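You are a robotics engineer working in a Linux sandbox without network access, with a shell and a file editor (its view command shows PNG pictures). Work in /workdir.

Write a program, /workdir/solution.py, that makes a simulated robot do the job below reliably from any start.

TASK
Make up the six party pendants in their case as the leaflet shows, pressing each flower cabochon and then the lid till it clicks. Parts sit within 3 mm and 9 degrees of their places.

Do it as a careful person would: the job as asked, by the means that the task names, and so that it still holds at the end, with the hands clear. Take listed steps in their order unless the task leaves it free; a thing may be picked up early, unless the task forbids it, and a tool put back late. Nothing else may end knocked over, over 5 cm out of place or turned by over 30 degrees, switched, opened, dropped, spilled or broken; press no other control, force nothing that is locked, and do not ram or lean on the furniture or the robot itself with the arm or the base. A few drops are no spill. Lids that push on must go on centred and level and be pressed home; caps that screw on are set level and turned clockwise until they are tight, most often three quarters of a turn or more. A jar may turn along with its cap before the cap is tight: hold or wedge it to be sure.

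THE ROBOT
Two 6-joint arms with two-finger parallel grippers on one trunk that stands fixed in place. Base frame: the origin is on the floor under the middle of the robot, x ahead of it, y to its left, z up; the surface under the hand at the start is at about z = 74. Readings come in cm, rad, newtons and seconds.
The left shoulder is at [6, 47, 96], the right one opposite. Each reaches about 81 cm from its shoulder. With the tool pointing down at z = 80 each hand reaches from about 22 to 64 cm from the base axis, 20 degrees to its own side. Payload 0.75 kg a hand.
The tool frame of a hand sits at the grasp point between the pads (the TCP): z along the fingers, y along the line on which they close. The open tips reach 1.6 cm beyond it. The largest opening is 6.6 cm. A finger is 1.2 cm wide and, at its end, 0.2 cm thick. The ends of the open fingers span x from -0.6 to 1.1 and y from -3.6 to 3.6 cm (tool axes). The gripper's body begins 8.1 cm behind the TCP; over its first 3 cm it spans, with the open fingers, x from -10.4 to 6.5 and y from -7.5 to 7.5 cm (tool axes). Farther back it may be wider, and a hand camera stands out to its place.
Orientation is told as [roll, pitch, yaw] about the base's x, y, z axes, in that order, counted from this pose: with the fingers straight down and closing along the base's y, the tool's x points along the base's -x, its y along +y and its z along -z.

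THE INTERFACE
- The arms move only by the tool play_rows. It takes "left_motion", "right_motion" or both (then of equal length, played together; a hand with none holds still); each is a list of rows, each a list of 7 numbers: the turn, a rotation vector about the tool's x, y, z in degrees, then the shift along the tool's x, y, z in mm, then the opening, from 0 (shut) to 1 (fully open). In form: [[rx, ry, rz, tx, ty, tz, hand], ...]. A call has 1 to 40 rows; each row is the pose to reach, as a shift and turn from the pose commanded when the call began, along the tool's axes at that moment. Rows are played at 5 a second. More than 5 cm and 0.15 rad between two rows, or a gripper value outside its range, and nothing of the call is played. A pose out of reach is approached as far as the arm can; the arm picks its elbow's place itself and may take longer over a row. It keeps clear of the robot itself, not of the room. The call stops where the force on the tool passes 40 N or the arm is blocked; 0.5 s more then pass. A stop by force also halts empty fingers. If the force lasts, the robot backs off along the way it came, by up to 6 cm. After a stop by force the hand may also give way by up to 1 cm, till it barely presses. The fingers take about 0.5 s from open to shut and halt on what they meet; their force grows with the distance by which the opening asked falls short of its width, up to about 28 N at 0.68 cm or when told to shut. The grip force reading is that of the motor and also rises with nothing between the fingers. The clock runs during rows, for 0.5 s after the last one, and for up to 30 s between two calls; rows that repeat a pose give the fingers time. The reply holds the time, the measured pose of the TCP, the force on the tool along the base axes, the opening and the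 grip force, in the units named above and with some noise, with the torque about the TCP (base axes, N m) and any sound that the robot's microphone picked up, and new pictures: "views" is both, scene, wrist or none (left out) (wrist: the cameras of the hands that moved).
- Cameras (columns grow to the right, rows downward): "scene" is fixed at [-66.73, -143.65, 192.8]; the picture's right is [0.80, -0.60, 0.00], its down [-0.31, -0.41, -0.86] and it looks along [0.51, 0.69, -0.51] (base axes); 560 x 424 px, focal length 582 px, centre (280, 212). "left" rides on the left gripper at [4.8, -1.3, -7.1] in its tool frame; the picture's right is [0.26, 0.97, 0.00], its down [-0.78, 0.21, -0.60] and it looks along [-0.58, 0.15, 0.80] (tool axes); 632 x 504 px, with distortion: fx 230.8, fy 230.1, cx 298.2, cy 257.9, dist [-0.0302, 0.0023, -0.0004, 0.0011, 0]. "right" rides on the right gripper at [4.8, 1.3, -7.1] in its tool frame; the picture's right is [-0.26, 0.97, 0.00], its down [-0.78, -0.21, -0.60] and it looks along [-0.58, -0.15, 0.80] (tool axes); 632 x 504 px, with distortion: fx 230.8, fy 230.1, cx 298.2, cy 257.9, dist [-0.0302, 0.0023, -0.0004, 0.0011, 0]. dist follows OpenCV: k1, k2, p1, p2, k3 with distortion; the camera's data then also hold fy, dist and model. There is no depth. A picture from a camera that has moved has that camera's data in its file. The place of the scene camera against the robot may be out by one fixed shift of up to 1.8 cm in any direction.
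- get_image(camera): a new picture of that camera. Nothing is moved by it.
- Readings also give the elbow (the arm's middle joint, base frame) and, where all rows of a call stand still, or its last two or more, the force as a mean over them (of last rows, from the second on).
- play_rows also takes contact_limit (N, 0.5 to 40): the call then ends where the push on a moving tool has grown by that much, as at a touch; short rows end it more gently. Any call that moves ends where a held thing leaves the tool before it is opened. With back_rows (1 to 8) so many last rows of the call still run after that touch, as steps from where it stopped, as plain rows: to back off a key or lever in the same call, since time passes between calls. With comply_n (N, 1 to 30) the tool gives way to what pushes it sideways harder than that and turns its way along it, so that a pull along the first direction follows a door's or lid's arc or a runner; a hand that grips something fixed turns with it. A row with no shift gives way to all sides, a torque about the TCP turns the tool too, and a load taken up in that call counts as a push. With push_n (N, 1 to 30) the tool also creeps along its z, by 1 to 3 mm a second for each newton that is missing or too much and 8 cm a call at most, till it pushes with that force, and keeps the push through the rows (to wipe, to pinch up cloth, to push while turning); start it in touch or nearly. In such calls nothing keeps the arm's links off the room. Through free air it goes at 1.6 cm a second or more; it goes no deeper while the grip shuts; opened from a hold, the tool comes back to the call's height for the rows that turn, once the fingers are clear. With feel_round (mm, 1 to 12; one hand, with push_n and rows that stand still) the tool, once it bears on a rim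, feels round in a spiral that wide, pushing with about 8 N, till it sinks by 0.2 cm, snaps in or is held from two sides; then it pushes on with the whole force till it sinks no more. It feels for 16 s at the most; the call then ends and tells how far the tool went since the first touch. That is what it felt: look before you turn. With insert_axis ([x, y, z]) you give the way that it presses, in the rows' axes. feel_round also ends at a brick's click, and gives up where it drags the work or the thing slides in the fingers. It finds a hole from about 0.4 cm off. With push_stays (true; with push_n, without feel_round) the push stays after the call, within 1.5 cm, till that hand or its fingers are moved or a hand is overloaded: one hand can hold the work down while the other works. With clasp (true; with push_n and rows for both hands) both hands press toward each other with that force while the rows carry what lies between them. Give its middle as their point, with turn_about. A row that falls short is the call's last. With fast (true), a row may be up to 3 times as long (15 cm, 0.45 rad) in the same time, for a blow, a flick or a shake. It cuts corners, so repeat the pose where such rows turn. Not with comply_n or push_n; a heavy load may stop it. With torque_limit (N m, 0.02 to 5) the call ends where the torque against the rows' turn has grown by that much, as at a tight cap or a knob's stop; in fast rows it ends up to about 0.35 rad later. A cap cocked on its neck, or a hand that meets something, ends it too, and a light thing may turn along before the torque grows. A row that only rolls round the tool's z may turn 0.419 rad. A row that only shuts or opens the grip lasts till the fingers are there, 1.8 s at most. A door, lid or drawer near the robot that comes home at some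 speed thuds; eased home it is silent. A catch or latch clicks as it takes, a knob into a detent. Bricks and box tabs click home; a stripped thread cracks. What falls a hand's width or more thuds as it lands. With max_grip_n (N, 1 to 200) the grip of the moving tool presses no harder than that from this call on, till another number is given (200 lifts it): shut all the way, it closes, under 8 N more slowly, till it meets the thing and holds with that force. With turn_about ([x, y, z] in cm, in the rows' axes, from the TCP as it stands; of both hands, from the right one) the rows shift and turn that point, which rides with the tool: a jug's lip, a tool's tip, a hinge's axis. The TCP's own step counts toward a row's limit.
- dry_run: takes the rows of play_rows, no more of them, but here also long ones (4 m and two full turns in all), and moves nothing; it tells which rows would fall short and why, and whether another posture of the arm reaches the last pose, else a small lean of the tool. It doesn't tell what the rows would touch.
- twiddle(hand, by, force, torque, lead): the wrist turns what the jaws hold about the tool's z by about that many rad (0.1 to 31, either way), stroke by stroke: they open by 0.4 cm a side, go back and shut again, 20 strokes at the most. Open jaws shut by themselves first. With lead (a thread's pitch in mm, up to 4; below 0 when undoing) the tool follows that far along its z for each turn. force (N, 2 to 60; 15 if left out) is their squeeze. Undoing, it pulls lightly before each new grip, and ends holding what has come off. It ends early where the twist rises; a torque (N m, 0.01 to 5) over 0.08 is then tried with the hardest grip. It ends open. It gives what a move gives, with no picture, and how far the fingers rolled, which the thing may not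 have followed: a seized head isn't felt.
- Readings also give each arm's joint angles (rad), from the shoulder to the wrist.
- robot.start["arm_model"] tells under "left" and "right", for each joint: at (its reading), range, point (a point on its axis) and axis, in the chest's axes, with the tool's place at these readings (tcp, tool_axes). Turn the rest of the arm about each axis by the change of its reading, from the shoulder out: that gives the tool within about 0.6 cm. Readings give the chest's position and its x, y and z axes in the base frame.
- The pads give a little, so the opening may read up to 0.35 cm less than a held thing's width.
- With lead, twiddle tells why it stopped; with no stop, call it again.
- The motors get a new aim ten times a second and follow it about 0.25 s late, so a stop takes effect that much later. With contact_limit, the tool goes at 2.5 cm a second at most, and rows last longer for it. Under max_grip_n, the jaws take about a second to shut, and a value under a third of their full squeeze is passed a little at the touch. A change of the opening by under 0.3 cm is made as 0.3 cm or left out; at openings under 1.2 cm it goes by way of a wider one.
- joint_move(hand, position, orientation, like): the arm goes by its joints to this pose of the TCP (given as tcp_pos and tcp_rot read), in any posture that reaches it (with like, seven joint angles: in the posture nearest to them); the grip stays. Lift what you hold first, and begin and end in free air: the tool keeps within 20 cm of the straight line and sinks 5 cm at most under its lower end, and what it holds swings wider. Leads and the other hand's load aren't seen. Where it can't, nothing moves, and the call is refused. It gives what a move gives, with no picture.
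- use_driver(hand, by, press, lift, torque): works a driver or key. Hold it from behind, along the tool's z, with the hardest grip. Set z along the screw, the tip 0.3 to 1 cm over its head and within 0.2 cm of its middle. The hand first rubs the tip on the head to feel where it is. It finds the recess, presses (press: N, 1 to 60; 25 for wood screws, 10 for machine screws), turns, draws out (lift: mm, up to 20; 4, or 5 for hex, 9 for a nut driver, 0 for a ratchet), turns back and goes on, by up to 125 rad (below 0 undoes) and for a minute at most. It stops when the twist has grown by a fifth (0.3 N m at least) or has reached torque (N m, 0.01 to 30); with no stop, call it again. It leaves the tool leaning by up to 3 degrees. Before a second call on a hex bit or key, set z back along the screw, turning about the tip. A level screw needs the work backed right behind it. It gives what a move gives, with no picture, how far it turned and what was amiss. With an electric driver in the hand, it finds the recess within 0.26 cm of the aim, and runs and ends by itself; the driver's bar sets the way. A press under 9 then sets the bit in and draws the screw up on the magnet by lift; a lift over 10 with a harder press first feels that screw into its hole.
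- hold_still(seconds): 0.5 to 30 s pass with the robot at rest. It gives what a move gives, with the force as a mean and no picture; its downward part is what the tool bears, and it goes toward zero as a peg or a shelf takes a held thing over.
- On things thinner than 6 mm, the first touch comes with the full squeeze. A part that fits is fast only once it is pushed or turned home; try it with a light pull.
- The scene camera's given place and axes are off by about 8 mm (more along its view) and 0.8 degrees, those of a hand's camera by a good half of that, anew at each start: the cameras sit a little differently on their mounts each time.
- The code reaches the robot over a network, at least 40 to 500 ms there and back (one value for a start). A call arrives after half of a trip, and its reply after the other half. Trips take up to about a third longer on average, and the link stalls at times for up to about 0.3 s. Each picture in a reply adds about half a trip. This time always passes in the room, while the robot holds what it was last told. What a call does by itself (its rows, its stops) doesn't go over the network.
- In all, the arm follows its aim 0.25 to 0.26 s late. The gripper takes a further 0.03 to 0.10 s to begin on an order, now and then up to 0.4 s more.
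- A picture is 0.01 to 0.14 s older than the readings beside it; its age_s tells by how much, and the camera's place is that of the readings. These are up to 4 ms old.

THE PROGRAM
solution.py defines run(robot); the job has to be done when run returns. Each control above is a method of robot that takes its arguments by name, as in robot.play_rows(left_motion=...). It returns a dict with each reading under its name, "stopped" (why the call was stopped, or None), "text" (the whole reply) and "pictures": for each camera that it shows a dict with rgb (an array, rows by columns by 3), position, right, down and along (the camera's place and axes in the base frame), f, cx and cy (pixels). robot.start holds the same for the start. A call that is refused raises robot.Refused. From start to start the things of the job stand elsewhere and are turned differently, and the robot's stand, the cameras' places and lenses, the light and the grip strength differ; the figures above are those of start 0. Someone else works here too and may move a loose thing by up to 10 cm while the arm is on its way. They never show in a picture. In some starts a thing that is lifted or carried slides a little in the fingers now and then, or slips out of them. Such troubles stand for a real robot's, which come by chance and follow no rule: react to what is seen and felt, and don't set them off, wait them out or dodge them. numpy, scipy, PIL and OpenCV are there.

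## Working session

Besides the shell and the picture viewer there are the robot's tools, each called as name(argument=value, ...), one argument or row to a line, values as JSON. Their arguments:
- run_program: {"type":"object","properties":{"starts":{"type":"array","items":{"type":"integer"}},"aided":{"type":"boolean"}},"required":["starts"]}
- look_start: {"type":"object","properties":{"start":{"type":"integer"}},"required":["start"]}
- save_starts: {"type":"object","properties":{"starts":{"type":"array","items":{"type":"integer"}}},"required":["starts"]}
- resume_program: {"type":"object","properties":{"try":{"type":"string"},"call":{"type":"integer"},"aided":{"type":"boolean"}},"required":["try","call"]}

Start 0 reads:
t: 0.0
left_tcp_pos: [37.44, 18.57, 100.07]
left_tcp_rot: [0.009, 0.01, -0.002]
left_force: [-0.6, 0.6, -0.3]
left_torque: [-0.01, -0.01, 0.0]
left_gripper_width: 6.59
left_finger_force: 0.1
left_joint angles: [0.735, 0.239, 0.0, 1.454, 0.002, 1.463, 0.733]
left_elbow: [15.62, 38.29, 123.69]
right_tcp_pos: [33.06, -12.63, 103.48]
right_tcp_rot: [-0.008, 0.007, 0.002]
right_force: [0.3, 0.0, 0.5]
right_torque: [0.01, 0.03, 0.01]
right_gripper_width: 6.59
right_finger_force: 0.0
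right_joint angles: [0.904, 0.279, 0.0, 1.283, 0.0, 1.592, 0.902]
right_elbow: [14.71, -35.99, 123.2]
chest position: [0.01, 0.01, 96.0]
chest axes: [[1.0, 0.0, 0.0], [0.0, 1.0, 0.0], [0.0, 0.0, 1.0]]
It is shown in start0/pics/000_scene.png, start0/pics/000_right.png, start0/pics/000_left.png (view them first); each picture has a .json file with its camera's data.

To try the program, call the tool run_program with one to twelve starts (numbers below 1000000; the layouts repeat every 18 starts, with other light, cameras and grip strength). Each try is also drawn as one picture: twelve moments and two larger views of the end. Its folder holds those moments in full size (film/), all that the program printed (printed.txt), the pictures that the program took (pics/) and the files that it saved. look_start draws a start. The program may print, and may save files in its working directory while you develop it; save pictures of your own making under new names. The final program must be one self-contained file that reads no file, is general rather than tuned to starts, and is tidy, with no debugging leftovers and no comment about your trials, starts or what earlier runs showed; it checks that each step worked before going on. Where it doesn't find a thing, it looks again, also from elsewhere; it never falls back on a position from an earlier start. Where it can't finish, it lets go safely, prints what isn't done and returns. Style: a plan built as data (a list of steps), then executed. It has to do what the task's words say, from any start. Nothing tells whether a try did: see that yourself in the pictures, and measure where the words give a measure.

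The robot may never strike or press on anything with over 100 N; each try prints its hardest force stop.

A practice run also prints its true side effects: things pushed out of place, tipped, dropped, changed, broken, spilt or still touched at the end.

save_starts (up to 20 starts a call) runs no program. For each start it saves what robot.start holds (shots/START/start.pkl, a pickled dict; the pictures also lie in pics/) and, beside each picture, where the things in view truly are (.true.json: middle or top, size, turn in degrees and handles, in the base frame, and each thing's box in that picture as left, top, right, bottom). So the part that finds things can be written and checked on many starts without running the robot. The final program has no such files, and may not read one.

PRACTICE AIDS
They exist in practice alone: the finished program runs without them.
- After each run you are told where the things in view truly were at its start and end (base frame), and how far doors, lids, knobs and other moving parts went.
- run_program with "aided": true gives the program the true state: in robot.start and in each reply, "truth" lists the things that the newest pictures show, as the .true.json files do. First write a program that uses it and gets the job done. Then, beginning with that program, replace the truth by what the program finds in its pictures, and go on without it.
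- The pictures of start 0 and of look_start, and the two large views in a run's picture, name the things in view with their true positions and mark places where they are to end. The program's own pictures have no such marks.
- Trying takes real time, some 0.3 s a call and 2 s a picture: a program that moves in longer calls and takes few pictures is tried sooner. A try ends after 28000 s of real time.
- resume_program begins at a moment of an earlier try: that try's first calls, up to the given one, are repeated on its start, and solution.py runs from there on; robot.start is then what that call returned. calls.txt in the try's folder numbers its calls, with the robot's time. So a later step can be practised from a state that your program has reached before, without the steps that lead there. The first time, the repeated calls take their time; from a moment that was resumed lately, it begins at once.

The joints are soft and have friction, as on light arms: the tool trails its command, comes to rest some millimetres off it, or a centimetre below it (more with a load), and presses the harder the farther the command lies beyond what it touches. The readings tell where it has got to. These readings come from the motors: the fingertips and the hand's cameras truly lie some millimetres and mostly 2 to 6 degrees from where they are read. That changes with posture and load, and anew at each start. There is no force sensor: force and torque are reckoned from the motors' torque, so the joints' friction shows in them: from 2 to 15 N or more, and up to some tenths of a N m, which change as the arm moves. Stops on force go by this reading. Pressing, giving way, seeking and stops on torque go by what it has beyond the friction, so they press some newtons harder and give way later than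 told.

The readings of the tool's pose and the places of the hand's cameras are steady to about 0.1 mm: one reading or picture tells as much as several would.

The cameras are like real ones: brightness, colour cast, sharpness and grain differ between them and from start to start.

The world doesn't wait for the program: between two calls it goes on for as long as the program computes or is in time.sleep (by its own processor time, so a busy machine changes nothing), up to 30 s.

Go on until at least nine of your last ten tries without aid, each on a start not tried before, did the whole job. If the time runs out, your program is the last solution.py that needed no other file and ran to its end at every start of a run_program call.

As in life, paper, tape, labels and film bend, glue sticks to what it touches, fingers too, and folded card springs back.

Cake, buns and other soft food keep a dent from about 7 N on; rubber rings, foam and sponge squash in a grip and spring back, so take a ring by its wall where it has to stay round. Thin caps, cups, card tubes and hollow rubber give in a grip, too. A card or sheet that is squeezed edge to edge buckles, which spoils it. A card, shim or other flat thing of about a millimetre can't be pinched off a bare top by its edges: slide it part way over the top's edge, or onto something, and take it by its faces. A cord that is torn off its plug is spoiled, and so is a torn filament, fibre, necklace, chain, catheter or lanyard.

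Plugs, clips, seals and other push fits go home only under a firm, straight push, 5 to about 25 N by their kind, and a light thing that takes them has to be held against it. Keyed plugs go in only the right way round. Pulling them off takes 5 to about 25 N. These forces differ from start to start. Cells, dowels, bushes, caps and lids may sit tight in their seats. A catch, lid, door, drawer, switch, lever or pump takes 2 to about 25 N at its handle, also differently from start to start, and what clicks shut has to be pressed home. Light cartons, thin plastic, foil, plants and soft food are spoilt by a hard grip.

```bash
cd /workdir; ls -laR . | head -50; cat start0/pics/*.json
```

```text
.:
total 16
drwxr-xr-x  4 agent agent 4096 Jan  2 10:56 .
drwxr-xr-x 22 root  root  4096 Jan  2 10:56 ..
drwxr-xr-x  2 agent agent 4096 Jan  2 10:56 pics
drwxr-xr-x  3 agent agent 4096 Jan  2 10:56 start0

./pics:
total 8
drwxr-xr-x 2 agent agent 4096 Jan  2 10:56 .
drwxr-xr-x 4 agent agent 4096 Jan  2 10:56 ..

./start0:
total 12
drwxr-xr-x 3 agent agent 4096 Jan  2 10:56 .
drwxr-xr-x 4 agent agent 4096 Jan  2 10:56 ..
drwxr-xr-x 2 agent agent 4096 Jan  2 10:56 pics

./start0/pics:
total 1204
drwxr-xr-x 2 agent agent   4096 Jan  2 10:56 .
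drwxr-xr-x 3 agent agent   4096 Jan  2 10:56 ..
-rw-r--r-- 1 agent agent    272 Jan  1  1970 000_left.json
-rw-r--r-- 1 agent agent 390863 Jan  1  1970 000_left.png
-rw-r--r-- 1 agent agent    277 Jan  1  1970 000_right.json
-rw-r--r-- 1 agent agent 440006 Jan  1  1970 000_right.png
-rw-r--r-- 1 agent agent    197 Jan  1  1970 000_scene.json
-rw-r--r-- 1 agent agent 373199 Jan  1  1970 000_scene.png
{"position": [32.68, 17.29, 107.2], "right": [-0.2545, 0.9669, 0.0124], "down": [0.7834, 0.1986, 0.589], "along": [0.5671, 0.1596, -0.808], "f": 230.8, "cx": 298.2, "cy": 257.9, "fy": 230.1, "dist": [-0.0302, 0.0023, -0.0004, 0.0011, 0], "model": "radial", "age_s": 0.024}{"position": [28.28, -11.32, 110.57], "right": [0.2553, 0.9668, -0.0111], "down": [0.7812, -0.1995, 0.5915], "along": [0.5697, -0.1596, -0.8062], "f": 230.8, "cx": 298.2, "cy": 257.9, "fy": 230.1, "dist": [-0.0302, 0.0023, -0.0004, 0.0011, 0], "model": "radial", "age_s": 0.03}{"position": [-66.73, -143.65, 192.8], "right": [0.8031, -0.5958, 0.0], "down": [-0.3063, -0.4129, -0.8577], "along": [0.511, 0.6889, -0.5141], "f": 582.5, "cx": 280.0, "cy": 212.0, "age_s": 0.046}
```

View /workdir/start0/pics/000_scene.png

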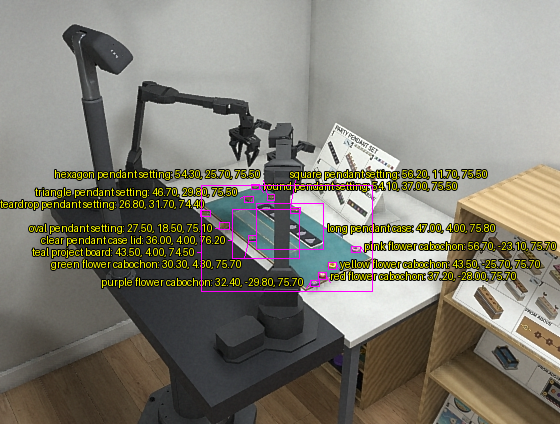

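View /workdir/start0/pics/000_right.png

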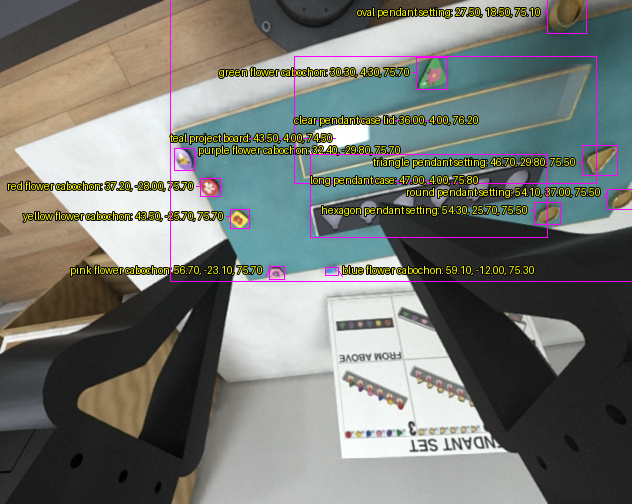

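View /workdir/start0/pics/000_left.png

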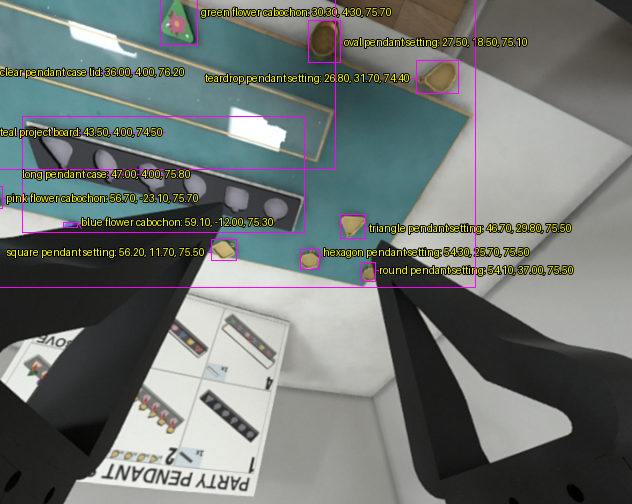

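save_starts(
  starts=[0,1,2,3,4,5,6,7,8,9,10,11,12,13,14,15,16,17],
)

```text
shots/0: start.pkl, pics/000_scene.true.json, pics/000_right.true.json, pics/000_left.true.json
shots/1: start.pkl, pics/000_scene.true.json, pics/000_right.true.json, pics/000_left.true.json
shots/2: start.pkl, pics/000_scene.true.json, pics/000_right.true.json, pics/000_left.true.json
shots/3: start.pkl, pics/000_scene.true.json, pics/000_right.true.json, pics/000_left.true.json
shots/4: start.pkl, pics/000_scene.true.json, pics/000_right.true.json, pics/000_left.true.json
shots/5: start.pkl, pics/000_scene.true.json, pics/000_right.true.json, pics/000_left.true.json
shots/6: start.pkl, pics/000_scene.true.json, pics/000_right.true.json, pics/000_left.true.json
shots/7: start.pkl, pics/000_scene.true.json, pics/000_right.true.json, pics/000_left.true.json
shots/8: start.pkl, pics/000_scene.true.json, pics/000_right.true.json, pics/000_left.true.json
shots/9: start.pkl, pics/000_scene.true.json, pics/000_right.true.json, pics/000_left.true.json
shots/10: start.pkl, pics/000_scene.true.json, pics/000_right.true.json, pics/000_left.true.json
shots/11: start.pkl, pics/000_scene.true.json, pics/000_right.true.json, pics/000_left.true.json
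shots/12: start.pkl, pics/000_scene.true.json, pics/000_right.true.json, pics/000_left.true.json
shots/13: start.pkl, pics/000_scene.true.json, pics/000_right.true.json, pics/000_left.true.json
shots/14: start.pkl, pics/000_scene.true.json, pics/000_right.true.json, pics/000_left.true.json
shots/15: start.pkl, pics/000_scene.true.json, pics/000_right.true.json, pics/000_left.true.json
shots/16: start.pkl, pics/000_scene.true.json, pics/000_right.true.json, pics/000_left.true.json
shots/17: start.pkl, pics/000_scene.true.json, pics/000_right.true.json, pics/000_left.true.json
```

```bash
cd /workdir; nproc; free -g; python3 -c "import cv2,scipy,numpy,sys;print(cv2.__version__,scipy.__version__,numpy.__version__,sys.version)"; pip list 2>/dev/null
```

```text
2
               total        used        free      shared  buff/cache   available
Mem:               3           0           3           0           0           3
Swap:              0           0           0
4.12.0 1.16.1 2.3.5 3.13.15 (main, Aug  5 2026, 12:25:43) [GCC 15.3.0]
```

```bash
cd /workdir; ls -R shots/0; cat shots/0/pics/000_scene.true.json; echo; python3 -c "
import pickle
s=pickle.load(open('shots/0/start.pkl','rb'))
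for k,v in s.items():
    if k=='pictures':
        for c,p in v.items(): print(c,{a:(b if a!='rgb' else b.shape) for a,b in p.items()})
    else: print(k,':',v)
"
```

```text
shots/0:
pics
start.pkl

shots/0/pics:
000_left.json
000_left.png
000_left.true.json
000_right.json
000_right.png
000_right.true.json
000_scene.json
000_scene.png
000_scene.true.json
{"time_s": 0.0, "things": [{"name": "round pendant setting", "centre": [54.1, 37.0, 75.5], "size": [3.2, 3.8, 0.8], "yaw": 122.0, "tilt": 0, "foot_top_z": [75.1, 75.9], "box": [251, 184, 259, 189]}, {"name": "square pendant setting", "centre": [56.2, 11.7, 75.5], "size": [3.0, 3.6, 0.8], "yaw": 45.0, "tilt": 0, "foot_top_z": [75.1, 75.9], "box": [290, 207, 300, 213]}, {"name": "teardrop pendant setting", "centre": [26.8, 31.7, 74.4], "size": [2.9, 4.1, 0.8], "yaw": -157.0, "tilt": 0, "foot_top_z": [74.0, 74.8], "box": [200, 210, 210, 216]}, {"name": "hexagon pendant setting", "centre": [54.3, 25.7, 75.5], "size": [3.1, 4.0, 0.8], "yaw": 94.0, "tilt": 0, "foot_top_z": [75.1, 75.9], "box": [267, 194, 274, 200]}, {"name": "oval pendant setting", "centre": [27.5, 18.5, 75.1], "size": [2.7, 4.1, 0.8], "yaw": 72.0, "tilt": 25, "foot_top_z": [73.7, 76.4], "box": [219, 222, 229, 229]}, {"name": "triangle pendant setting", "centre": [46.7, 29.8, 75.5], "size": [3.6, 3.9, 0.8], "yaw": -78.0, "tilt": 0, "foot_top_z": [75.1, 75.9], "box": [244, 196, 253, 202]}, {"name": "red flower cabochon", "centre": [37.2, -28.0, 75.7], "size": [2.7, 2.7, 1.1], "yaw": 127.0, "tilt": 0, "foot_top_z": [75.1, 76.2], "box": [318, 272, 326, 279]}, {"name": "yellow flower cabochon", "centre": [43.5, -25.7, 75.7], "size": [2.5, 2.5, 1.1], "yaw": 31.0, "tilt": 0, "foot_top_z": [75.1, 76.2], "box": [328, 262, 336, 269]}, {"name": "blue flower cabochon",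 "centre": [59.1, -12.0, 75.3], "size": [2.4, 3.0, 1.1], "yaw": 71.0, "tilt": 41, "foot_top_z": [73.7, 77.0]}, {"name": "pink flower cabochon", "centre": [56.7, -23.1, 75.7], "size": [2.6, 2.9, 1.1], "yaw": 108.0, "tilt": 0, "foot_top_z": [75.1, 76.2], "box": [351, 246, 360, 252]}, {"name": "purple flower cabochon", "centre": [32.4, -29.8, 75.7], "size": [2.2, 3.0, 1.1], "yaw": 88.0, "tilt": 0, "foot_top_z": [75.1, 76.2], "box": [310, 280, 319, 286]}, {"name": "green flower cabochon", "centre": [30.3, 4.3, 75.7], "size": [3.1, 2.8, 1.1], "yaw": 89.0, "tilt": 0, "foot_top_z": [75.1, 76.2], "box": [248, 235, 256, 241]}, {"name": "clear pendant case lid", "centre": [36.0, 4.0, 76.2], "size": [35.0, 5.9, 2.2], "yaw": -90.0, "tilt": 0, "foot_top_z": [75.1, 77.3], "box": [232, 209, 299, 257]}, {"name": "long pendant case", "centre": [47.0, 4.0, 75.8], "size": [35.0, 5.9, 1.4], "yaw": -90.0, "tilt": 0, "foot_top_z": [75.1, 76.4], "box": [256, 203, 323, 249]}, {"name": "teal project board", "centre": [43.5, 4.0, 74.5], "size": [68.0, 30.0, 1.1], "yaw": -90.0, "tilt": 0, "foot_top_z": [74.0, 75.1], "box": [201, 185, 372, 291]}]}
stopped : None
text : t: 0.0
left_tcp_pos: [37.44, 18.57, 100.07]
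left_tcp_rot: [0.009, 0.01, -0.002]
left_force: [-0.6, 0.6, -0.3]
left_torque: [-0.01, -0.01, 0.0]
left_gripper_width: 6.59
left_finger_force: 0.1
left_joint angles: [0.735, 0.239, 0.0, 1.454, 0.002, 1.463, 0.733]
left_elbow: [15.62, 38.29, 123.69]
right_tcp_pos: [33.06, -12.63, 103.48]
right_tcp_rot: [-0.008, 0.007, 0.002]
right_force: [0.3, 0.0, 0.5]
right_torque: [0.01, 0.03, 0.01]
right_gripper_width: 6.59
right_finger_force: 0.0
right_joint angles: [0.904, 0.279, 0.0, 1.283, 0.0, 1.592, 0.902]
right_elbow: [14.71, -35.99, 123.2]
chest position: [0.01, 0.01, 96.0]
chest axes: [[1.0, 0.0, 0.0], [0.0, 1.0, 0.0], [0.0, 0.0, 1.0]]
t : 0.0
left_tcp_pos : [37.44, 18.57, 100.07]
left_tcp_rot : [0.009, 0.01, -0.002]
left_force : [-0.6, 0.6, -0.3]
left_torque : [-0.01, -0.01, 0.0]
left_gripper_width : 6.59
left_finger_force : 0.1
left_joint angles : [0.735, 0.239, 0.0, 1.454, 0.002, 1.463, 0.733]
left_elbow : [15.62, 38.29, 123.69]
right_tcp_pos : [33.06, -12.63, 103.48]
right_tcp_rot : [-0.008, 0.007, 0.002]
right_force : [0.3, 0.0, 0.5]
right_torque : [0.01, 0.03, 0.01]
right_gripper_width : 6.59
right_finger_force : 0.0
right_joint angles : [0.904, 0.279, 0.0, 1.283, 0.0, 1.592, 0.902]
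right_elbow : [14.71, -35.99, 123.2]
chest position : [0.01, 0.01, 96.0]
chest axes : [[1.0, 0.0, 0.0], [0.0, 1.0, 0.0], [0.0, 0.0, 1.0]]
scene {'position': array([ -66.73, -143.65,  192.8 ]), 'right': array([ 0.8031, -0.5958,  0.    ]), 'down': array([-0.3063, -0.4129, -0.8577]), 'along': array([ 0.511 ,  0.6889, -0.5141]), 'f': 582.5, 'cx': 280.0, 'cy': 212.0, 'age_s': 0.046, 'rgb': (424, 560, 3)}
right {'position': array([ 28.28, -11.32, 110.57]), 'right': array([ 0.2553,  0.9668, -0.0111]), 'down': array([ 0.7812, -0.1995,  0.5915]), 'along': array([ 0.5697, -0.1596, -0.8062]), 'f': 230.8, 'cx': 298.2, 'cy': 257.9, 'fy': 230.1, 'dist': array([-0.0302,  0.0023, -0.0004,  0.0011,  0.    ]), 'model': 'radial', 'age_s': 0.03, 'rgb': (504, 632, 3)}
left {'position': array([ 32.68,  17.29, 107.2 ]), 'right': array([-0.2545,  0.9669,  0.0124]), 'down': array([0.7834, 0.1986, 0.589 ]), 'along': array([ 0.5671,  0.1596, -0.808 ]), 'f': 230.8, 'cx': 298.2, 'cy': 257.9, 'fy': 230.1, 'dist': array([-0.0302,  0.0023, -0.0004,  0.0011,  0.    ]), 'model': 'radial', 'age_s': 0.024, 'rgb': (504, 632, 3)}
arm_model : {'left': {'at': [0.73478, 0.23963, 0.0, 1.45421, 0.00105, 1.46241, 0.73251], 'range': [[-3.05433, 3.05433], [-1.81514, 1.22173], [0.0, 0.0], [0.03491, 3.10669], [-3.05433, 3.05433], [-1.8326, 2.19911], [-3.05433, 3.05433]], 'point': [[6.0, 47.0, -4.8], [6.0, 47.0, 0.0], [6.0, 47.0, 0.0], [15.58, 38.35, 27.73], [30.3, 25.04, 25.27], [37.67, 18.39, 24.05], [37.55, 18.48, 13.57]], 'axis': [[0.0, 0.0, -1.0], [0.6704, 0.742, 0.0], [0.0, 0.0, 0.0], [0.6704, 0.742, 0.0], [-0.7364, 0.6653, 0.1228], [0.6703, 0.7421, -0.001], [0.0116, -0.0091, 0.9999]], 'slides': [False, False, False, False, False, False, False], 'tcp': [37.44, 18.57, 4.07], 'tool_axes': [[-0.9999, 0.0012, 0.0108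], [0.0013, 1.0, 0.009], [-0.0108, 0.0091, -0.9999]]}, 'right': {'at': [0.90356, 0.27925, 0.0, 1.28299, 0.00052, 1.59191, 0.90164], 'range': [[-3.05433, 3.05433], [-1.81514, 1.22173], [0.0, 0.0], [0.03491, 3.10669], [-3.05433, 3.05433], [-1.8326, 2.19911], [-3.05433, 3.05433]], 'point': [[6.0, -47.0, -4.81], [6.0, -47.0, 0.0], [6.0, -47.0, 0.0], [14.66, -36.01, 27.2], [27.03, -20.3, 27.37], [33.22, -12.44, 27.45], [33.14, -12.54, 16.98]], 'axis': [[0.0, 0.0, 1.0], [-0.7856, 0.6188, 0.0], [0.0, 0.0, 0.0], [-0.7856, 0.6188, 0.0], [0.6188, 0.7855, 0.0086], [-0.7856, 0.6188, 0.0004], [-0.0081, -0.0096, -0.9999]], 'slides': [False, False, False, False, False, False, False], 'tcp': [33.07, -12.63, 7.48], 'tool_axes': [[-1.0, -0.001, 0.0073], [-0.0011, 1.0, -0.0096], [-0.0073, -0.0096, -0.9999]]}}
```

```bash
cd /workdir; python3 -c "
import json,pickle
for i in range(18):
    d={}
    for c in ['scene','left','right']:
        t=json.load(open(f'shots/{i}/pics/000_{c}.true.json'))
        for th in t['things']: d[th['name']]=th
    s=pickle.load(open(f'shots/{i}/start.pkl','rb'))
    print('---',i,s['left_tcp_pos'],s['right_tcp_pos'],s['chest position'])
    for n,th in d.items(): print('  ',n[:22].ljust(22),th['centre'],th['size'],th['yaw'],th['tilt'])
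" | head -330
```

```text
--- 0 [37.44, 18.57, 100.07] [33.06, -12.63, 103.48] [0.01, 0.01, 96.0]
   round pendant setting  [54.1, 37.0, 75.5] [3.2, 3.8, 0.8] 122.0 0
   square pendant setting [56.2, 11.7, 75.5] [3.0, 3.6, 0.8] 45.0 0
   teardrop pendant setti [26.8, 31.7, 74.4] [2.9, 4.1, 0.8] -157.0 0
   hexagon pendant settin [54.3, 25.7, 75.5] [3.1, 4.0, 0.8] 94.0 0
   oval pendant setting   [27.5, 18.5, 75.1] [2.7, 4.1, 0.8] 72.0 25
   triangle pendant setti [46.7, 29.8, 75.5] [3.6, 3.9, 0.8] -78.0 0
   red flower cabochon    [37.2, -28.0, 75.7] [2.7, 2.7, 1.1] 127.0 0
   yellow flower cabochon [43.5, -25.7, 75.7] [2.5, 2.5, 1.1] 31.0 0
   blue flower cabochon   [59.1, -12.0, 75.3] [2.4, 3.0, 1.1] 71.0 41
   pink flower cabochon   [56.7, -23.1, 75.7] [2.6, 2.9, 1.1] 108.0 0
   purple flower cabochon [32.4, -29.8, 75.7] [2.2, 3.0, 1.1] 88.0 0
   green flower cabochon  [30.3, 4.3, 75.7] [3.1, 2.8, 1.1] 89.0 0
   clear pendant case lid [36.0, 4.0, 76.2] [35.0, 5.9, 2.2] -90.0 0
   long pendant case      [47.0, 4.0, 75.8] [35.0, 5.9, 1.4] -90.0 0
   teal project board     [43.5, 4.0, 74.5] [68.0, 30.0, 1.1] -90.0 0
--- 1 [37.32, 18.97, 98.88] [33.16, -12.34, 99.15] [0.0, -0.01, 96.0]
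   round pendant setting  [34.0, 29.3, 75.5] [3.2, 3.8, 0.8] 137.0 0
   square pendant setting [28.8, 36.7, 75.5] [3.0, 3.6, 0.8] -115.0 0
   teardrop pendant setti [28.9, 12.5, 75.5] [2.9, 4.1, 0.8] -113.0 0
   hexagon pendant settin [59.0, 6.1, 75.2] [3.1, 4.0, 0.8] 157.0 32
   oval pendant setting   [58.8, 19.2, 75.4] [2.7, 4.1, 0.8] 56.0 38
   triangle pendant setti [45.7, 26.6, 75.5] [3.6, 3.9, 0.8] 84.0 0
   red flower cabochon    [49.1, -25.2, 75.7] [2.7, 2.7, 1.1] -45.0 0
   yellow flower cabochon [31.1, -29.1, 75.7] [2.5, 2.5, 1.1] 114.0 0
   blue flower cabochon   [27.0, -16.9, 74.6] [2.4, 3.0, 1.1] 7.0 0
   pink flower cabochon   [55.1, -7.0, 75.7] [2.6, 2.9, 1.1] -4.0 0
   purple flower cabochon [35.3, -19.4, 75.7] [2.2, 3.0, 1.1] 44.0 0
   green flower cabochon  [27.3, -2.8, 74.6] [3.1, 2.8, 1.1] -137.0 0
   clear pendant case lid [36.0, 4.0, 76.2] [35.0, 5.9, 2.2] -90.0 0
   teal project board     [43.5, 4.0, 74.5] [68.0, 30.0, 1.1] -90.0 0
   long pendant case      [47.0, 4.0, 75.8] [35.0, 5.9, 1.4] -90.0 0
   pendant set leaflet    [78.1, 10.8, 87.3] [42.0, 19.3, 26.5] -91.0 0
--- 2 [32.84, 13.3, 103.93] [32.87, -13.24, 101.28] [-0.02, 0.0, 96.0]
   round pendant setting  [51.5, 35.9, 75.5] [3.2, 3.8, 0.8] -139.0 0
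   square pendant setting [28.9, 11.9, 75.5] [3.0, 3.6, 0.8] 122.0 0
   teardrop pendant setti [56.8, 16.2, 75.5] [2.9, 4.1, 0.8] -136.0 0
   hexagon pendant settin [55.0, 7.0, 75.5] [3.1, 4.0, 0.8] -122.0 0
   oval pendant setting   [51.7, 27.1, 75.5] [2.7, 4.1, 0.8] -125.0 0
   triangle pendant setti [57.2, 39.1, 75.0] [3.6, 3.9, 0.8] 3.0 25
   red flower cabochon    [30.4, -26.3, 75.7] [2.7, 2.7, 1.1] -175.0 0
   yellow flower cabochon [32.0, -19.4, 75.7] [2.5, 2.5, 1.1] 139.0 0
   blue flower cabochon   [57.0, -10.3, 75.7] [2.4, 3.0, 1.1] -105.0 0
   pink flower cabochon   [52.8, -3.2, 75.7] [2.6, 2.9, 1.1] -99.0 0
   purple flower cabochon [45.6, -29.9, 75.7] [2.2, 3.0, 1.1] 55.0 0
   green flower cabochon  [57.6, -16.2, 75.7] [3.1, 2.8, 1.1] -77.0 0
   clear pendant case lid [36.0, 4.0, 76.2] [35.0, 5.9, 2.2] -90.0 0
   teal project board     [43.5, 4.0, 74.5] [68.0, 30.0, 1.1] -90.0 0
   long pendant case      [47.0, 4.0, 75.8] [35.0, 5.9, 1.4] -90.0 0
--- 3 [32.8, 13.43, 103.37] [27.43, -9.49, 106.09] [0.01, -0.02, 96.0]
   round pendant setting  [59.2, 14.9, 75.2] [3.2, 3.8, 0.8] 71.0 28
   square pendant setting [37.1, 38.1, 75.5] [3.0, 3.6, 0.8] -4.0 0
   teardrop pendant setti [59.1, 28.4, 75.2] [2.9, 4.1, 0.8] 117.0 28
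   hexagon pendant settin [29.4, 22.2, 75.5] [3.1, 4.0, 0.8] -74.0 0
   oval pendant setting   [28.5, 15.8, 75.5] [2.7, 4.1, 0.8] 105.0 0
   triangle pendant setti [49.4, 29.8, 75.5] [3.6, 3.9, 0.8] -148.0 0
   red flower cabochon    [37.7, -34.8, 74.6] [2.7, 2.7, 1.1] 70.0 0
   yellow flower cabochon [51.5, -29.5, 75.7] [2.5, 2.5, 1.1] -180.0 0
   blue flower cabochon   [57.0, -7.2, 75.7] [2.4, 3.0, 1.1] 60.0 0
   pink flower cabochon   [56.8, -14.6, 75.7] [2.6, 2.9, 1.1] -78.0 0
   purple flower cabochon [49.4, -20.2, 75.7] [2.2, 3.0, 1.1] 112.0 0
   green flower cabochon  [55.3, 7.4, 75.7] [3.1, 2.8, 1.1] -10.0 0
   clear pendant case lid [36.0, 4.0, 76.2] [35.0, 5.9, 2.2] -90.0 0
   teal project board     [43.5, 4.0, 74.5] [68.0, 30.0, 1.1] -90.0 0
   long pendant case      [47.0, 4.0, 75.8] [35.0, 5.9, 1.4] -90.0 0
--- 4 [32.77, 13.4, 99.45] [33.83, -10.39, 100.03] [0.01, 0.01, 96.02]
   round pendant setting  [56.5, 14.5, 75.5] [3.2, 3.8, 0.8] 5.0 0
   square pendant setting [33.2, 25.2, 75.5] [3.0, 3.6, 0.8] 107.0 0
   teardrop pendant setti [28.7, 16.8, 75.5] [2.9, 4.1, 0.8] 166.0 0
   hexagon pendant settin [44.8, 36.5, 75.5] [3.1, 4.0, 0.8] 164.0 0
   oval pendant setting   [26.1, 5.8, 74.4] [2.7, 4.1, 0.8] 176.0 0
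   triangle pendant setti [51.5, 34.2, 75.5] [3.6, 3.9, 0.8] 19.0 0
   red flower cabochon    [32.3, -29.7, 75.7] [2.7, 2.7, 1.1] -167.0 0
   yellow flower cabochon [31.2, -34.5, 74.6] [2.5, 2.5, 1.1] 179.0 0
   blue flower cabochon   [28.7, -19.1, 75.7] [2.4, 3.0, 1.1] -6.0 0
   pink flower cabochon   [55.2, -14.6, 75.7] [2.6, 2.9, 1.1] -62.0 0
   purple flower cabochon [45.3, -30.7, 75.3] [2.2, 3.0, 1.1] -165.0 36
   green flower cabochon  [58.8, -24.8, 75.6] [3.1, 2.8, 1.1] 116.0 42
   clear pendant case lid [36.0, 4.0, 76.2] [35.0, 5.9, 2.2] -90.0 0
   teal project board     [43.5, 4.0, 74.5] [68.0, 30.0, 1.1] -90.0 0
   long pendant case      [47.0, 4.0, 75.8] [35.0, 5.9, 1.4] -90.0 0
--- 5 [33.03, 12.9, 100.52] [31.74, -15.58, 102.54] [-0.0, 0.02, 95.98]
   round pendant setting  [34.3, 19.2, 75.5] [3.2, 3.8, 0.8] 108.0 0
   square pendant setting [33.9, 40.1, 75.5] [3.0, 3.6, 0.8] 38.0 0
   teardrop pendant setti [62.9, 2.5, 75.5] [2.9, 4.1, 0.8] 169.0 0
   hexagon pendant settin [33.9, 8.9, 75.5] [3.1, 4.0, 0.8] 114.0 0
   oval pendant setting   [61.4, 8.2, 75.5] [2.7, 4.1, 0.8] -178.0 0
   triangle pendant setti [62.4, 18.6, 75.5] [3.6, 3.9, 0.8] -167.0 0
   red flower cabochon    [57.2, -28.6, 74.6] [2.7, 2.7, 1.1] 94.0 0
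   yellow flower cabochon [34.9, -25.9, 75.2] [2.5, 2.5, 1.1] 84.0 42
   blue flower cabochon   [63.4, -23.4, 75.7] [2.4, 3.0, 1.1] 14.0 0
   pink flower cabochon   [55.2, -13.1, 75.7] [2.6, 2.9, 1.1] 94.0 0
   purple flower cabochon [42.7, -21.5, 75.7] [2.2, 3.0, 1.1] -43.0 0
   green flower cabochon  [61.4, -7.8, 75.7] [3.1, 2.8, 1.1] 149.0 0
   clear pendant case lid [41.0, 9.0, 76.2] [35.0, 5.9, 2.2] -90.0 0
   teal project board     [48.5, 9.0, 74.5] [68.0, 30.0, 1.1] -90.0 0
   long pendant case      [52.0, 9.0, 75.8] [35.0, 5.9, 1.4] -90.0 0
--- 6 [36.4, 20.56, 105.02] [33.56, -11.2, 103.41] [0.0, -0.01, 96.0]
   round pendant setting  [29.1, 19.4, 75.5] [3.2, 3.8, 0.8] -133.0 0
   square pendant setting [56.9, 10.4, 75.5] [3.0, 3.6, 0.8] 41.0 0
   teardrop pendant setti [29.0, -3.5, 75.5] [2.9, 4.1, 0.8] 173.0 0
   hexagon pendant settin [48.6, 31.7, 75.5] [3.1, 4.0, 0.8] -35.0 0
   oval pendant setting   [31.8, 30.3, 75.5] [2.7, 4.1, 0.8] 62.0 0
   triangle pendant setti [56.2, 19.0, 75.5] [3.6, 3.9, 0.8] 123.0 0
   red flower cabochon    [47.4, -20.1, 75.7] [2.7, 2.7, 1.1] -80.0 0
   yellow flower cabochon [41.4, -30.8, 75.3] [2.5, 2.5, 1.1] 47.0 32
   blue flower cabochon   [58.1, -6.4, 75.7] [2.4, 3.0, 1.1] 105.0 0
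   pink flower cabochon   [27.8, -10.2, 75.2] [2.6, 2.9, 1.1] -175.0 40
   purple flower cabochon [46.4, -29.6, 75.7] [2.2, 3.0, 1.1] 123.0 0
   green flower cabochon  [52.9, -4.9, 75.7] [3.1, 2.8, 1.1] -90.0 0
   clear pendant case lid [36.0, 4.0, 76.2] [35.0, 5.9, 2.2] -90.0 0
   teal project board     [43.5, 4.0, 74.5] [68.0, 30.0, 1.1] -90.0 0
   long pendant case      [47.0, 4.0, 75.8] [35.0, 5.9, 1.4] -90.0 0
--- 7 [33.28, 12.15, 100.23] [33.7, -10.69, 99.22] [0.01, -0.01, 96.01]
   round pendant setting  [52.8, 36.0, 75.5] [3.2, 3.8, 0.8] 156.0 0
   square pendant setting [35.0, 33.8, 75.5] [3.0, 3.6, 0.8] -75.0 0
   teardrop pendant setti [59.6, 17.6, 75.5] [2.9, 4.1, 0.8] -147.0 0
   hexagon pendant settin [32.4, 23.9, 75.0] [3.1, 4.0, 0.8] -174.0 25
   oval pendant setting   [44.9, 24.7, 75.5] [2.7, 4.1, 0.8] -79.0 0
   triangle pendant setti [61.1, 27.3, 75.5] [3.6, 3.9, 0.8] -1.0 0
   red flower cabochon    [45.6, -33.3, 74.6] [2.7, 2.7, 1.1] 140.0 0
   yellow flower cabochon [53.6, -35.1, 74.6] [2.5, 2.5, 1.1] -92.0 0
   blue flower cabochon   [34.3, -15.7, 75.7] [2.4, 3.0, 1.1] -126.0 0
   pink flower cabochon   [60.5, -31.4, 75.1] [2.6, 2.9, 1.1] 6.0 25
   purple flower cabochon [36.9, -34.6, 74.6] [2.2, 3.0, 1.1] -24.0 0
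   green flower cabochon  [62.9, 7.3, 75.7] [3.1, 2.8, 1.1] 83.0 0
   clear pendant case lid [41.0, 4.0, 76.2] [35.0, 5.9, 2.2] -90.0 0
   teal project board     [48.5, 4.0, 74.5] [68.0, 30.0, 1.1] -90.0 0
   long pendant case      [52.0, 4.0, 75.8] [35.0, 5.9, 1.4] -90.0 0
--- 8 [35.38, 22.28, 103.12] [34.56, -7.49, 98.18] [-0.0, -0.0, 96.02]
   round pendant setting  [58.9, 39.2, 75.0] [3.2, 3.8, 0.8] -155.0 22
   square pendant setting [55.7, 15.9, 75.5] [3.0, 3.6, 0.8] -41.0 0
   teardrop pendant setti [48.3, 30.3, 75.5] [2.9, 4.1, 0.8] 89.0 0
   hexagon pendant settin [55.6, 23.0, 75.5] [3.1, 4.0, 0.8] 91.0 0
   oval pendant setting   [29.1, 39.6, 74.4] [2.7, 4.1, 0.8] -68.0 0
   triangle pendant setti [48.8, 36.3, 75.5] [3.6, 3.9, 0.8] -64.0 0
   red flower cabochon    [37.2, -33.7, 74.6] [2.7, 2.7, 1.1] -3.0 0
   yellow flower cabochon [47.8, -28.9, 75.7] [2.5, 2.5, 1.1] 21.0 0
   blue flower cabochon   [53.1, 2.2, 75.7] [2.4, 3.0, 1.1] 85.0 0
   pink flower cabochon   [53.4, 8.3, 75.7] [2.6, 2.9, 1.1] 37.0 0
   purple flower cabochon [36.8, -27.0, 75.7] [2.2, 3.0, 1.1] 165.0 0
   green flower cabochon  [57.7, -23.8, 75.7] [3.1, 2.8, 1.1] -63.0 0
   clear pendant case lid [37.4, -3.7, 76.2] [35.0, 5.9, 2.2] -94.0 0
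   teal project board     [43.5, 4.0, 74.5] [68.0, 30.0, 1.1] -90.0 0
   long pendant case      [47.0, 4.0, 75.8] [35.0, 5.9, 1.4] -90.0 0
   pendant set leaflet    [77.4, -9.0, 87.3] [42.0, 19.3, 26.5] -86.0 0
--- 9 [32.58, 14.04, 100.39] [32.38, -14.54, 105.16] [-0.0, -0.02, 96.01]
   round pendant setting  [47.9, 40.9, 75.5] [3.2, 3.8, 0.8] -112.0 0
   square pendant setting [28.7, 24.6, 75.5] [3.0, 3.6, 0.8] 25.0 0
   teardrop pendant setti [36.7, 31.4, 75.5] [2.9, 4.1, 0.8] -54.0 0
   hexagon pendant settin [55.5, 16.5, 75.5] [3.1, 4.0, 0.8] -110.0 0
   oval pendant setting   [27.7, 37.3, 75.0] [2.7, 4.1, 0.8] -8.0 33
   triangle pendant setti [56.4, 24.6, 75.5] [3.6, 3.9, 0.8] 132.0 0
   red flower cabochon    [45.3, -30.1, 74.6] [2.7, 2.7, 1.1] 100.0 0
   yellow flower cabochon [52.9, -29.9, 74.6] [2.5, 2.5, 1.1] 125.0 0
   blue flower cabochon   [57.5, -0.7, 75.7] [2.4, 3.0, 1.1] 139.0 0
   pink flower cabochon   [58.0, -24.4, 75.7] [2.6, 2.9, 1.1] -123.0 0
   purple flower cabochon [35.0, -17.1, 75.7] [2.2, 3.0, 1.1] 57.0 0
   green flower cabochon  [27.6, 4.3, 75.2] [3.1, 2.8, 1.1] -85.0 34
   clear pendant case lid [36.0, 9.0, 76.2] [35.0, 5.9, 2.2] -90.0 0
   teal project board     [43.5, 9.0, 74.5] [68.0, 30.0, 1.1] -90.0 0
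   long pendant case      [47.0, 9.0, 75.8] [35.0, 5.9, 1.4] -90.0 0
--- 10 [40.06, 35.27, 108.3] [35.09, -4.56, 99.18] [-0.0, -0.02, 95.99]
   round pendant setting  [48.1, 42.4, 75.5] [3.2, 3.8, 0.8] 128.0 0
   square pendant setting [34.3, 29.7, 75.5] [3.0, 3.6, 0.8] -89.0 0
   teardrop pendant setti [62.0, 17.1, 75.5] [2.9, 4.1, 0.8] -43.0 0
   hexagon pendant settin [60.6, 28.9, 75.5] [3.1, 4.0, 0.8] -177.0 0
   oval pendant setting   [39.7, 36.5, 75.5] [2.7, 4.1, 0.8] -78.0 0
   triangle pendant setti [53.2, 32.3, 75.5] [3.6, 3.9, 0.8] 12.0 0
   red flower cabochon    [36.9, -29.2, 74.6] [2.7, 2.7, 1.1] 155.0 0
   yellow flower cabochon [36.2, -16.3, 75.7] [2.5, 2.5, 1.1] 4.0 0
   blue flower cabochon   [51.4, -11.5, 75.7] [2.4, 3.0, 1.1] -70.0 0
   pink flower cabochon   [32.8, 11.7, 75.2] [2.6, 2.9, 1.1] -67.0 43
   purple flower cabochon [51.4, -28.9, 74.6] [2.2, 3.0, 1.1] -25.0 0
   green flower cabochon  [64.8, -8.7, 74.9] [3.1, 2.8, 1.1] -148.0 34
   clear pendant case lid [41.0, 9.0, 76.2] [35.0, 5.9, 2.2] -90.0 0
   teal project board     [48.5, 9.0, 74.5] [68.0, 30.0, 1.1] -90.0 0
   long pendant case      [52.0, 9.0, 75.8] [35.0, 5.9, 1.4] -90.0 0
--- 11 [27.25, 9.88, 105.71] [39.69, -19.74, 98.7] [-0.01, 0.01, 96.0]
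   round pendant setting  [54.7, 20.8, 75.5] [3.2, 3.8, 0.8] -2.0 0
   square pendant setting [59.3, 30.3, 75.1] [3.0, 3.6, 0.8] -67.0 32
   teardrop pendant setti [36.2, 39.2, 75.1] [2.9, 4.1, 0.8] -172.0 21
   hexagon pendant settin [51.0, 33.7, 75.5] [3.1, 4.0, 0.8] 108.0 0
   oval pendant setting   [27.8, 1.5, 75.2] [2.7, 4.1, 0.8] 86.0 27
   triangle pendant setti [60.1, 16.6, 74.9] [3.6, 3.9, 0.8] -72.0 21
   red flower cabochon    [53.4, -35.0, 74.6] [2.7, 2.7, 1.1] 144.0 0
   yellow flower cabochon [33.0, -24.6, 75.7] [2.5, 2.5, 1.1] 81.0 0
   blue flower cabochon   [57.9, -23.6, 75.7] [2.4, 3.0, 1.1] -45.0 0
   pink flower cabochon   [54.7, -17.4, 75.7] [2.6, 2.9, 1.1] -52.0 0
   purple flower cabochon [37.1, -27.4, 75.7] [2.2, 3.0, 1.1] -178.0 0
   green flower cabochon  [26.5, -15.9, 74.6] [3.1, 2.8, 1.1] 166.0 0
   clear pendant case lid [36.0, 4.0, 76.2] [35.0, 5.9, 2.2] -90.0 0
   long pendant case      [47.0, 4.0, 75.8] [35.0, 5.9, 1.4] -90.0 0
   teal project board     [43.5, 4.0, 74.5] [68.0, 30.0, 1.1] -90.0 0
--- 12 [32.44, 14.32, 101.1] [33.41, -11.76, 100.27] [0.0, 0.01, 96.01]
   round pendant setting  [52.0, 37.1, 75.5] [3.2, 3.8, 0.8] -92.0 0
   square pendant setting [56.9, 12.2, 75.5] [3.0, 3.6, 0.8] -22.0 0
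   teardrop pendant setti [44.3, 40.2, 74.4] [2.9, 4.1, 0.8] -64.0 0
   hexagon pendant settin [56.9, 3.8, 75.5] [3.1, 4.0, 0.8] -177.0 0
   oval pendant setting   [39.7, 29.7, 75.5] [2.7, 4.1, 0.8] -45.0 0
   triangle pendant setti [27.7, 26.4, 75.2] [3.6, 3.9, 0.8] -167.0 24
   red flower cabochon    [38.0, -34.8, 74.6] [2.7, 2.7, 1.1] 12.0 0
   yellow flower cabochon [30.1, -28.7, 75.7] [2.5, 2.5, 1.1] 145.0 0
   blue flower cabochon   [32.8, -18.6, 75.7] [2.4, 3.0, 1.1] 124.0 0
   pink flower cabochon   [53.4, -12.2, 75.7] [2.6, 2.9, 1.1] -52.0 0
   purple flower cabochon [47.3, -33.5, 74.6] [2.2, 3.0, 1.1] 69.0 0
   green flower cabochon  [57.0, -25.0, 75.7] [3.1, 2.8, 1.1] 106.0 0
   clear pendant case lid [36.0, 4.0, 76.2] [35.0, 5.9, 2.2] -90.0 0
   teal project board     [43.5, 4.0, 74.5] [68.0, 30.0, 1.1] -90.0 0
   long pendant case      [47.0, 4.0, 75.8] [35.0, 5.9, 1.4] -90.0 0
--- 13 [34.04, 24.36, 104.16] [27.92, -7.96, 105.25] [0.0, -0.0, 96.0]
   round pendant setting  [57.8, 29.3, 75.5] [3.2, 3.8, 0.8] 142.0 0
   square pendant setting [43.6, 39.0, 75.0] [3.0, 3.6, 0.8] -28.0 28
   teardrop pendant setti [59.5, 21.3, 75.0] [2.9, 4.1, 0.8] 153.0 25
   hexagon pendant settin [46.8, 27.0, 75.5] [3.1, 4.0, 0.8] 139.0 0
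   oval pendant setting   [38.7, 32.4, 75.5] [2.7, 4.1, 0.8] 152.0 0
   triangle pendant setti [29.4, 36.0, 75.5] [3.6, 3.9, 0.8] 158.0 0
   red flower cabochon    [36.4, -29.9, 75.7] [2.7, 2.7, 1.1] 156.0 0
   yellow flower cabochon [43.6, -29.1, 75.7] [2.5, 2.5, 1.1] 56.0 0
   blue flower cabochon   [46.9, -18.7, 75.7] [2.4, 3.0, 1.1] 112.0 0
   pink flower cabochon   [53.5, 5.7, 75.7] [2.6, 2.9, 1.1] 84.0 0
   purple flower cabochon [31.7, -23.6, 75.7] [2.2, 3.0, 1.1] 46.0 0
   green flower cabochon  [58.7, -19.5, 75.7] [3.1, 2.8, 1.1] -128.0 0
   clear pendant case lid [36.0, 4.0, 76.2] [35.0, 5.9, 2.2] -90.0 0
   teal project board     [43.5, 4.0, 74.5] [68.0, 30.0, 1.1] -90.0 0
   long pendant case      [47.0, 4.0, 75.8] [35.0, 5.9, 1.4] -90.0 0
--- 14 [35.86, 21.48, 106.01] [33.85, -10.34, 99.89] [0.0, 0.03, 96.0]
   round pendant setting  [51.9, 33.4, 75.5] [3.2, 3.8, 0.8] -78.0 0
   square pendant setting [27.0, 11.8, 74.9] [3.0, 3.6, 0.8] -95.0 18
   hexagon pendant settin [42.5, 38.9, 75.1] [3.1, 4.0, 0.8] -3.0 27
   oval pendant setting   [32.0, 30.2, 75.5] [2.7, 4.1, 0.8] -65.0 0
   triangle pendant setti [29.7, 39.2, 74.8] [3.6, 3.9, 0.8] -65.0 31
   red flower cabochon    [52.5, -34.3, 74.6] [2.7, 2.7, 1.1] 149.0 0
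   yellow flower cabochon [52.1, -19.4, 75.7] [2.5, 2.5, 1.1] -149.0 0
   blue flower cabochon   [52.6, 12.6, 75.7] [2.4, 3.0, 1.1] -5.0 0
   pink flower cabochon   [57.9, -18.3, 75.7] [2.6, 2.9, 1.1] 85.0 0
   purple flower cabochon [39.3, -26.8, 75.7] [2.2, 3.0, 1.1] -160.0 0
   green flower cabochon  [27.2, -28.5, 74.9] [3.1, 2.8, 1.1] 81.0 90
   clear pendant case lid [36.0, 4.0, 76.2] [35.0, 5.9, 2.2] -90.0 0
   teal project board     [43.5, 4.0, 74.5] [68.0, 30.0, 1.1] -90.0 0
   long pendant case      [47.0, 4.0, 75.8] [35.0, 5.9, 1.4] -90.0 0
--- 15 [32.95, 13.01, 103.14] [33.99, -9.77, 102.49] [-0.02, 0.0, 96.0]
   round pendant setting  [46.4, 37.4, 75.5] [3.2, 3.8, 0.8] -110.0 0
   square pendant setting [37.7, 34.8, 75.5] [3.0, 3.6, 0.8] -83.0 0
   teardrop pendant setti [53.3, 26.1, 75.5] [2.9, 4.1, 0.8] 21.0 0
   hexagon pendant settin [56.2, 8.9, 75.5] [3.1, 4.0, 0.8] 141.0 0
   oval pendant setting   [59.8, 26.4, 75.0] [2.7, 4.1, 0.8] 43.0 23
   triangle pendant setti [33.7, 26.7, 75.5] [3.6, 3.9, 0.8] -83.0 0
   red flower cabochon    [37.5, -34.2, 74.6] [2.7, 2.7, 1.1] 169.0 0
   yellow flower cabochon [50.9, -34.1, 74.6] [2.5, 2.5, 1.1] -78.0 0
   blue flower cabochon   [56.0, 0.2, 75.7] [2.4, 3.0, 1.1] 106.0 0
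   pink flower cabochon   [28.0, -11.0, 75.4] [2.6, 2.9, 1.1] 95.0 53
   purple flower cabochon [30.6, -19.3, 75.7] [2.2, 3.0, 1.1] 62.0 0
   green flower cabochon  [56.2, -8.5, 75.7] [3.1, 2.8, 1.1] 57.0 0
   clear pendant case lid [36.0, 4.0, 76.2] [35.0, 5.9, 2.2] -90.0 0
   teal project board     [43.5, 4.0, 74.5] [68.0, 30.0, 1.1] -90.0 0
   long pendant case      [47.0, 4.0, 75.8] [35.0, 5.9, 1.4] -90.0 0
--- 16 [32.85, 13.28, 98.61] [40.5, -10.25, 96.13] [-0.0, 0.0, 95.99]
   round pendant setting  [37.5, 17.7, 75.0] [3.2, 3.8, 0.8] 179.0 27
   square pendant setting [64.9, 20.3, 75.5] [3.0, 3.6, 0.8] 61.0 0
   teardrop pendant setti [39.4, 24.0, 75.5] [2.9, 4.1, 0.8] -91.0 0
   oval pendant setting   [46.4, 32.8, 75.5] [2.7, 4.1, 0.8] 76.0 0
   triangle pendant setti [69.2, 30.8, 75.0] [3.6, 3.9, 0.8] -40.0 45
   red flower cabochon    [58.9, -28.5, 75.7] [2.7, 2.7, 1.1] -57.0 0
   yellow flower cabochon [39.7, -31.8, 74.6] [2.5, 2.5, 1.1] -73.0 0
   blue flower cabochon   [59.5, -17.8, 75.7] [2.4, 3.0, 1.1] -48.0 0
   pink flower cabochon   [38.7, -12.5, 75.7] [2.6, 2.9, 1.1] -16.0 0
   purple flower cabochon [50.4, -34.9, 74.6] [2.2, 3.0, 1.1] 58.0 0
   green flower cabochon  [70.2, -21.3, 74.9] [3.1, 2.8, 1.1] -47.0 28
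   clear pendant case lid [46.0, 4.0, 76.2] [35.0, 5.9, 2.2] -90.0 0
   teal project board     [53.5, 4.0, 74.5] [68.0, 30.0, 1.1] -90.0 0
   long pendant case      [57.0, 4.0, 75.8] [35.0, 5.9, 1.4] -90.0 0
--- 17 [26.64, 11.46, 108.61] [26.9, -10.9, 107.53] [0.0, 0.0, 96.02]
   round pendant setting  [53.9, 33.6, 75.5] [3.2, 3.8, 0.8] -164.0 0
   square pendant setting [55.1, 14.4, 75.5] [3.0, 3.6, 0.8] 160.0 0
   teardrop pendant setti [37.8, 34.0, 75.5] [2.9, 4.1, 0.8] 179.0 0
   hexagon pendant settin [28.8, 5.8, 75.5] [3.1, 4.0, 0.8] -71.0 0
   oval pendant setting   [27.4, 32.2, 75.1] [2.7, 4.1, 0.8] -124.0 23
   triangle pendant setti [57.9, 23.9, 75.5] [3.6, 3.9, 0.8] -114.0 0
   red flower cabochon    [38.2, -25.5, 75.7] [2.7, 2.7, 1.1] -94.0 0
   yellow flower cabochon [43.1, -22.1, 75.7] [2.5, 2.5, 1.1] -4.0 0
   blue flower cabochon   [56.7, 8.8, 75.7] [2.4, 3.0, 1.1] 44.0 0
   pink flower cabochon   [56.5, -10.1, 75.7] [2.6, 2.9, 1.1] -56.0 0
   purple flower cabochon [31.5, -32.1, 74.6] [2.2, 3.0, 1.1] -46.0 0
   green flower cabochon  [58.8, -23.1, 75.6] [3.1, 2.8, 1.1] 73.0 46
   clear pendant case lid [36.0, 4.0, 76.2] [35.0, 5.9, 2.2] -90.0 0
   teal project board     [43.5, 4.0, 74.5] [68.0, 30.0, 1.1] -90.0 0
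   long pendant case      [47.0, 4.0, 75.8] [35.0, 5.9, 1.4] -90.0 0
```

```bash
cd /workdir; python3 -c "
import cv2,numpy as np
for k in range(2):
  ims=[cv2.imread(f'shots/{i}/pics/000_scene.png')[90:330,150:450] for i in range(k*9,k*9+9)]
  ims=[cv2.resize(i,None,fx=2,fy=2,interpolation=cv2.INTER_CUBIC) for i in ims]
  cv2.imwrite(f'pics/scenes{k}.png',np.vstack([np.hstack(ims[r*3:r*3+3]) for r in range(3)]))
"
```

```text
(no output)
```

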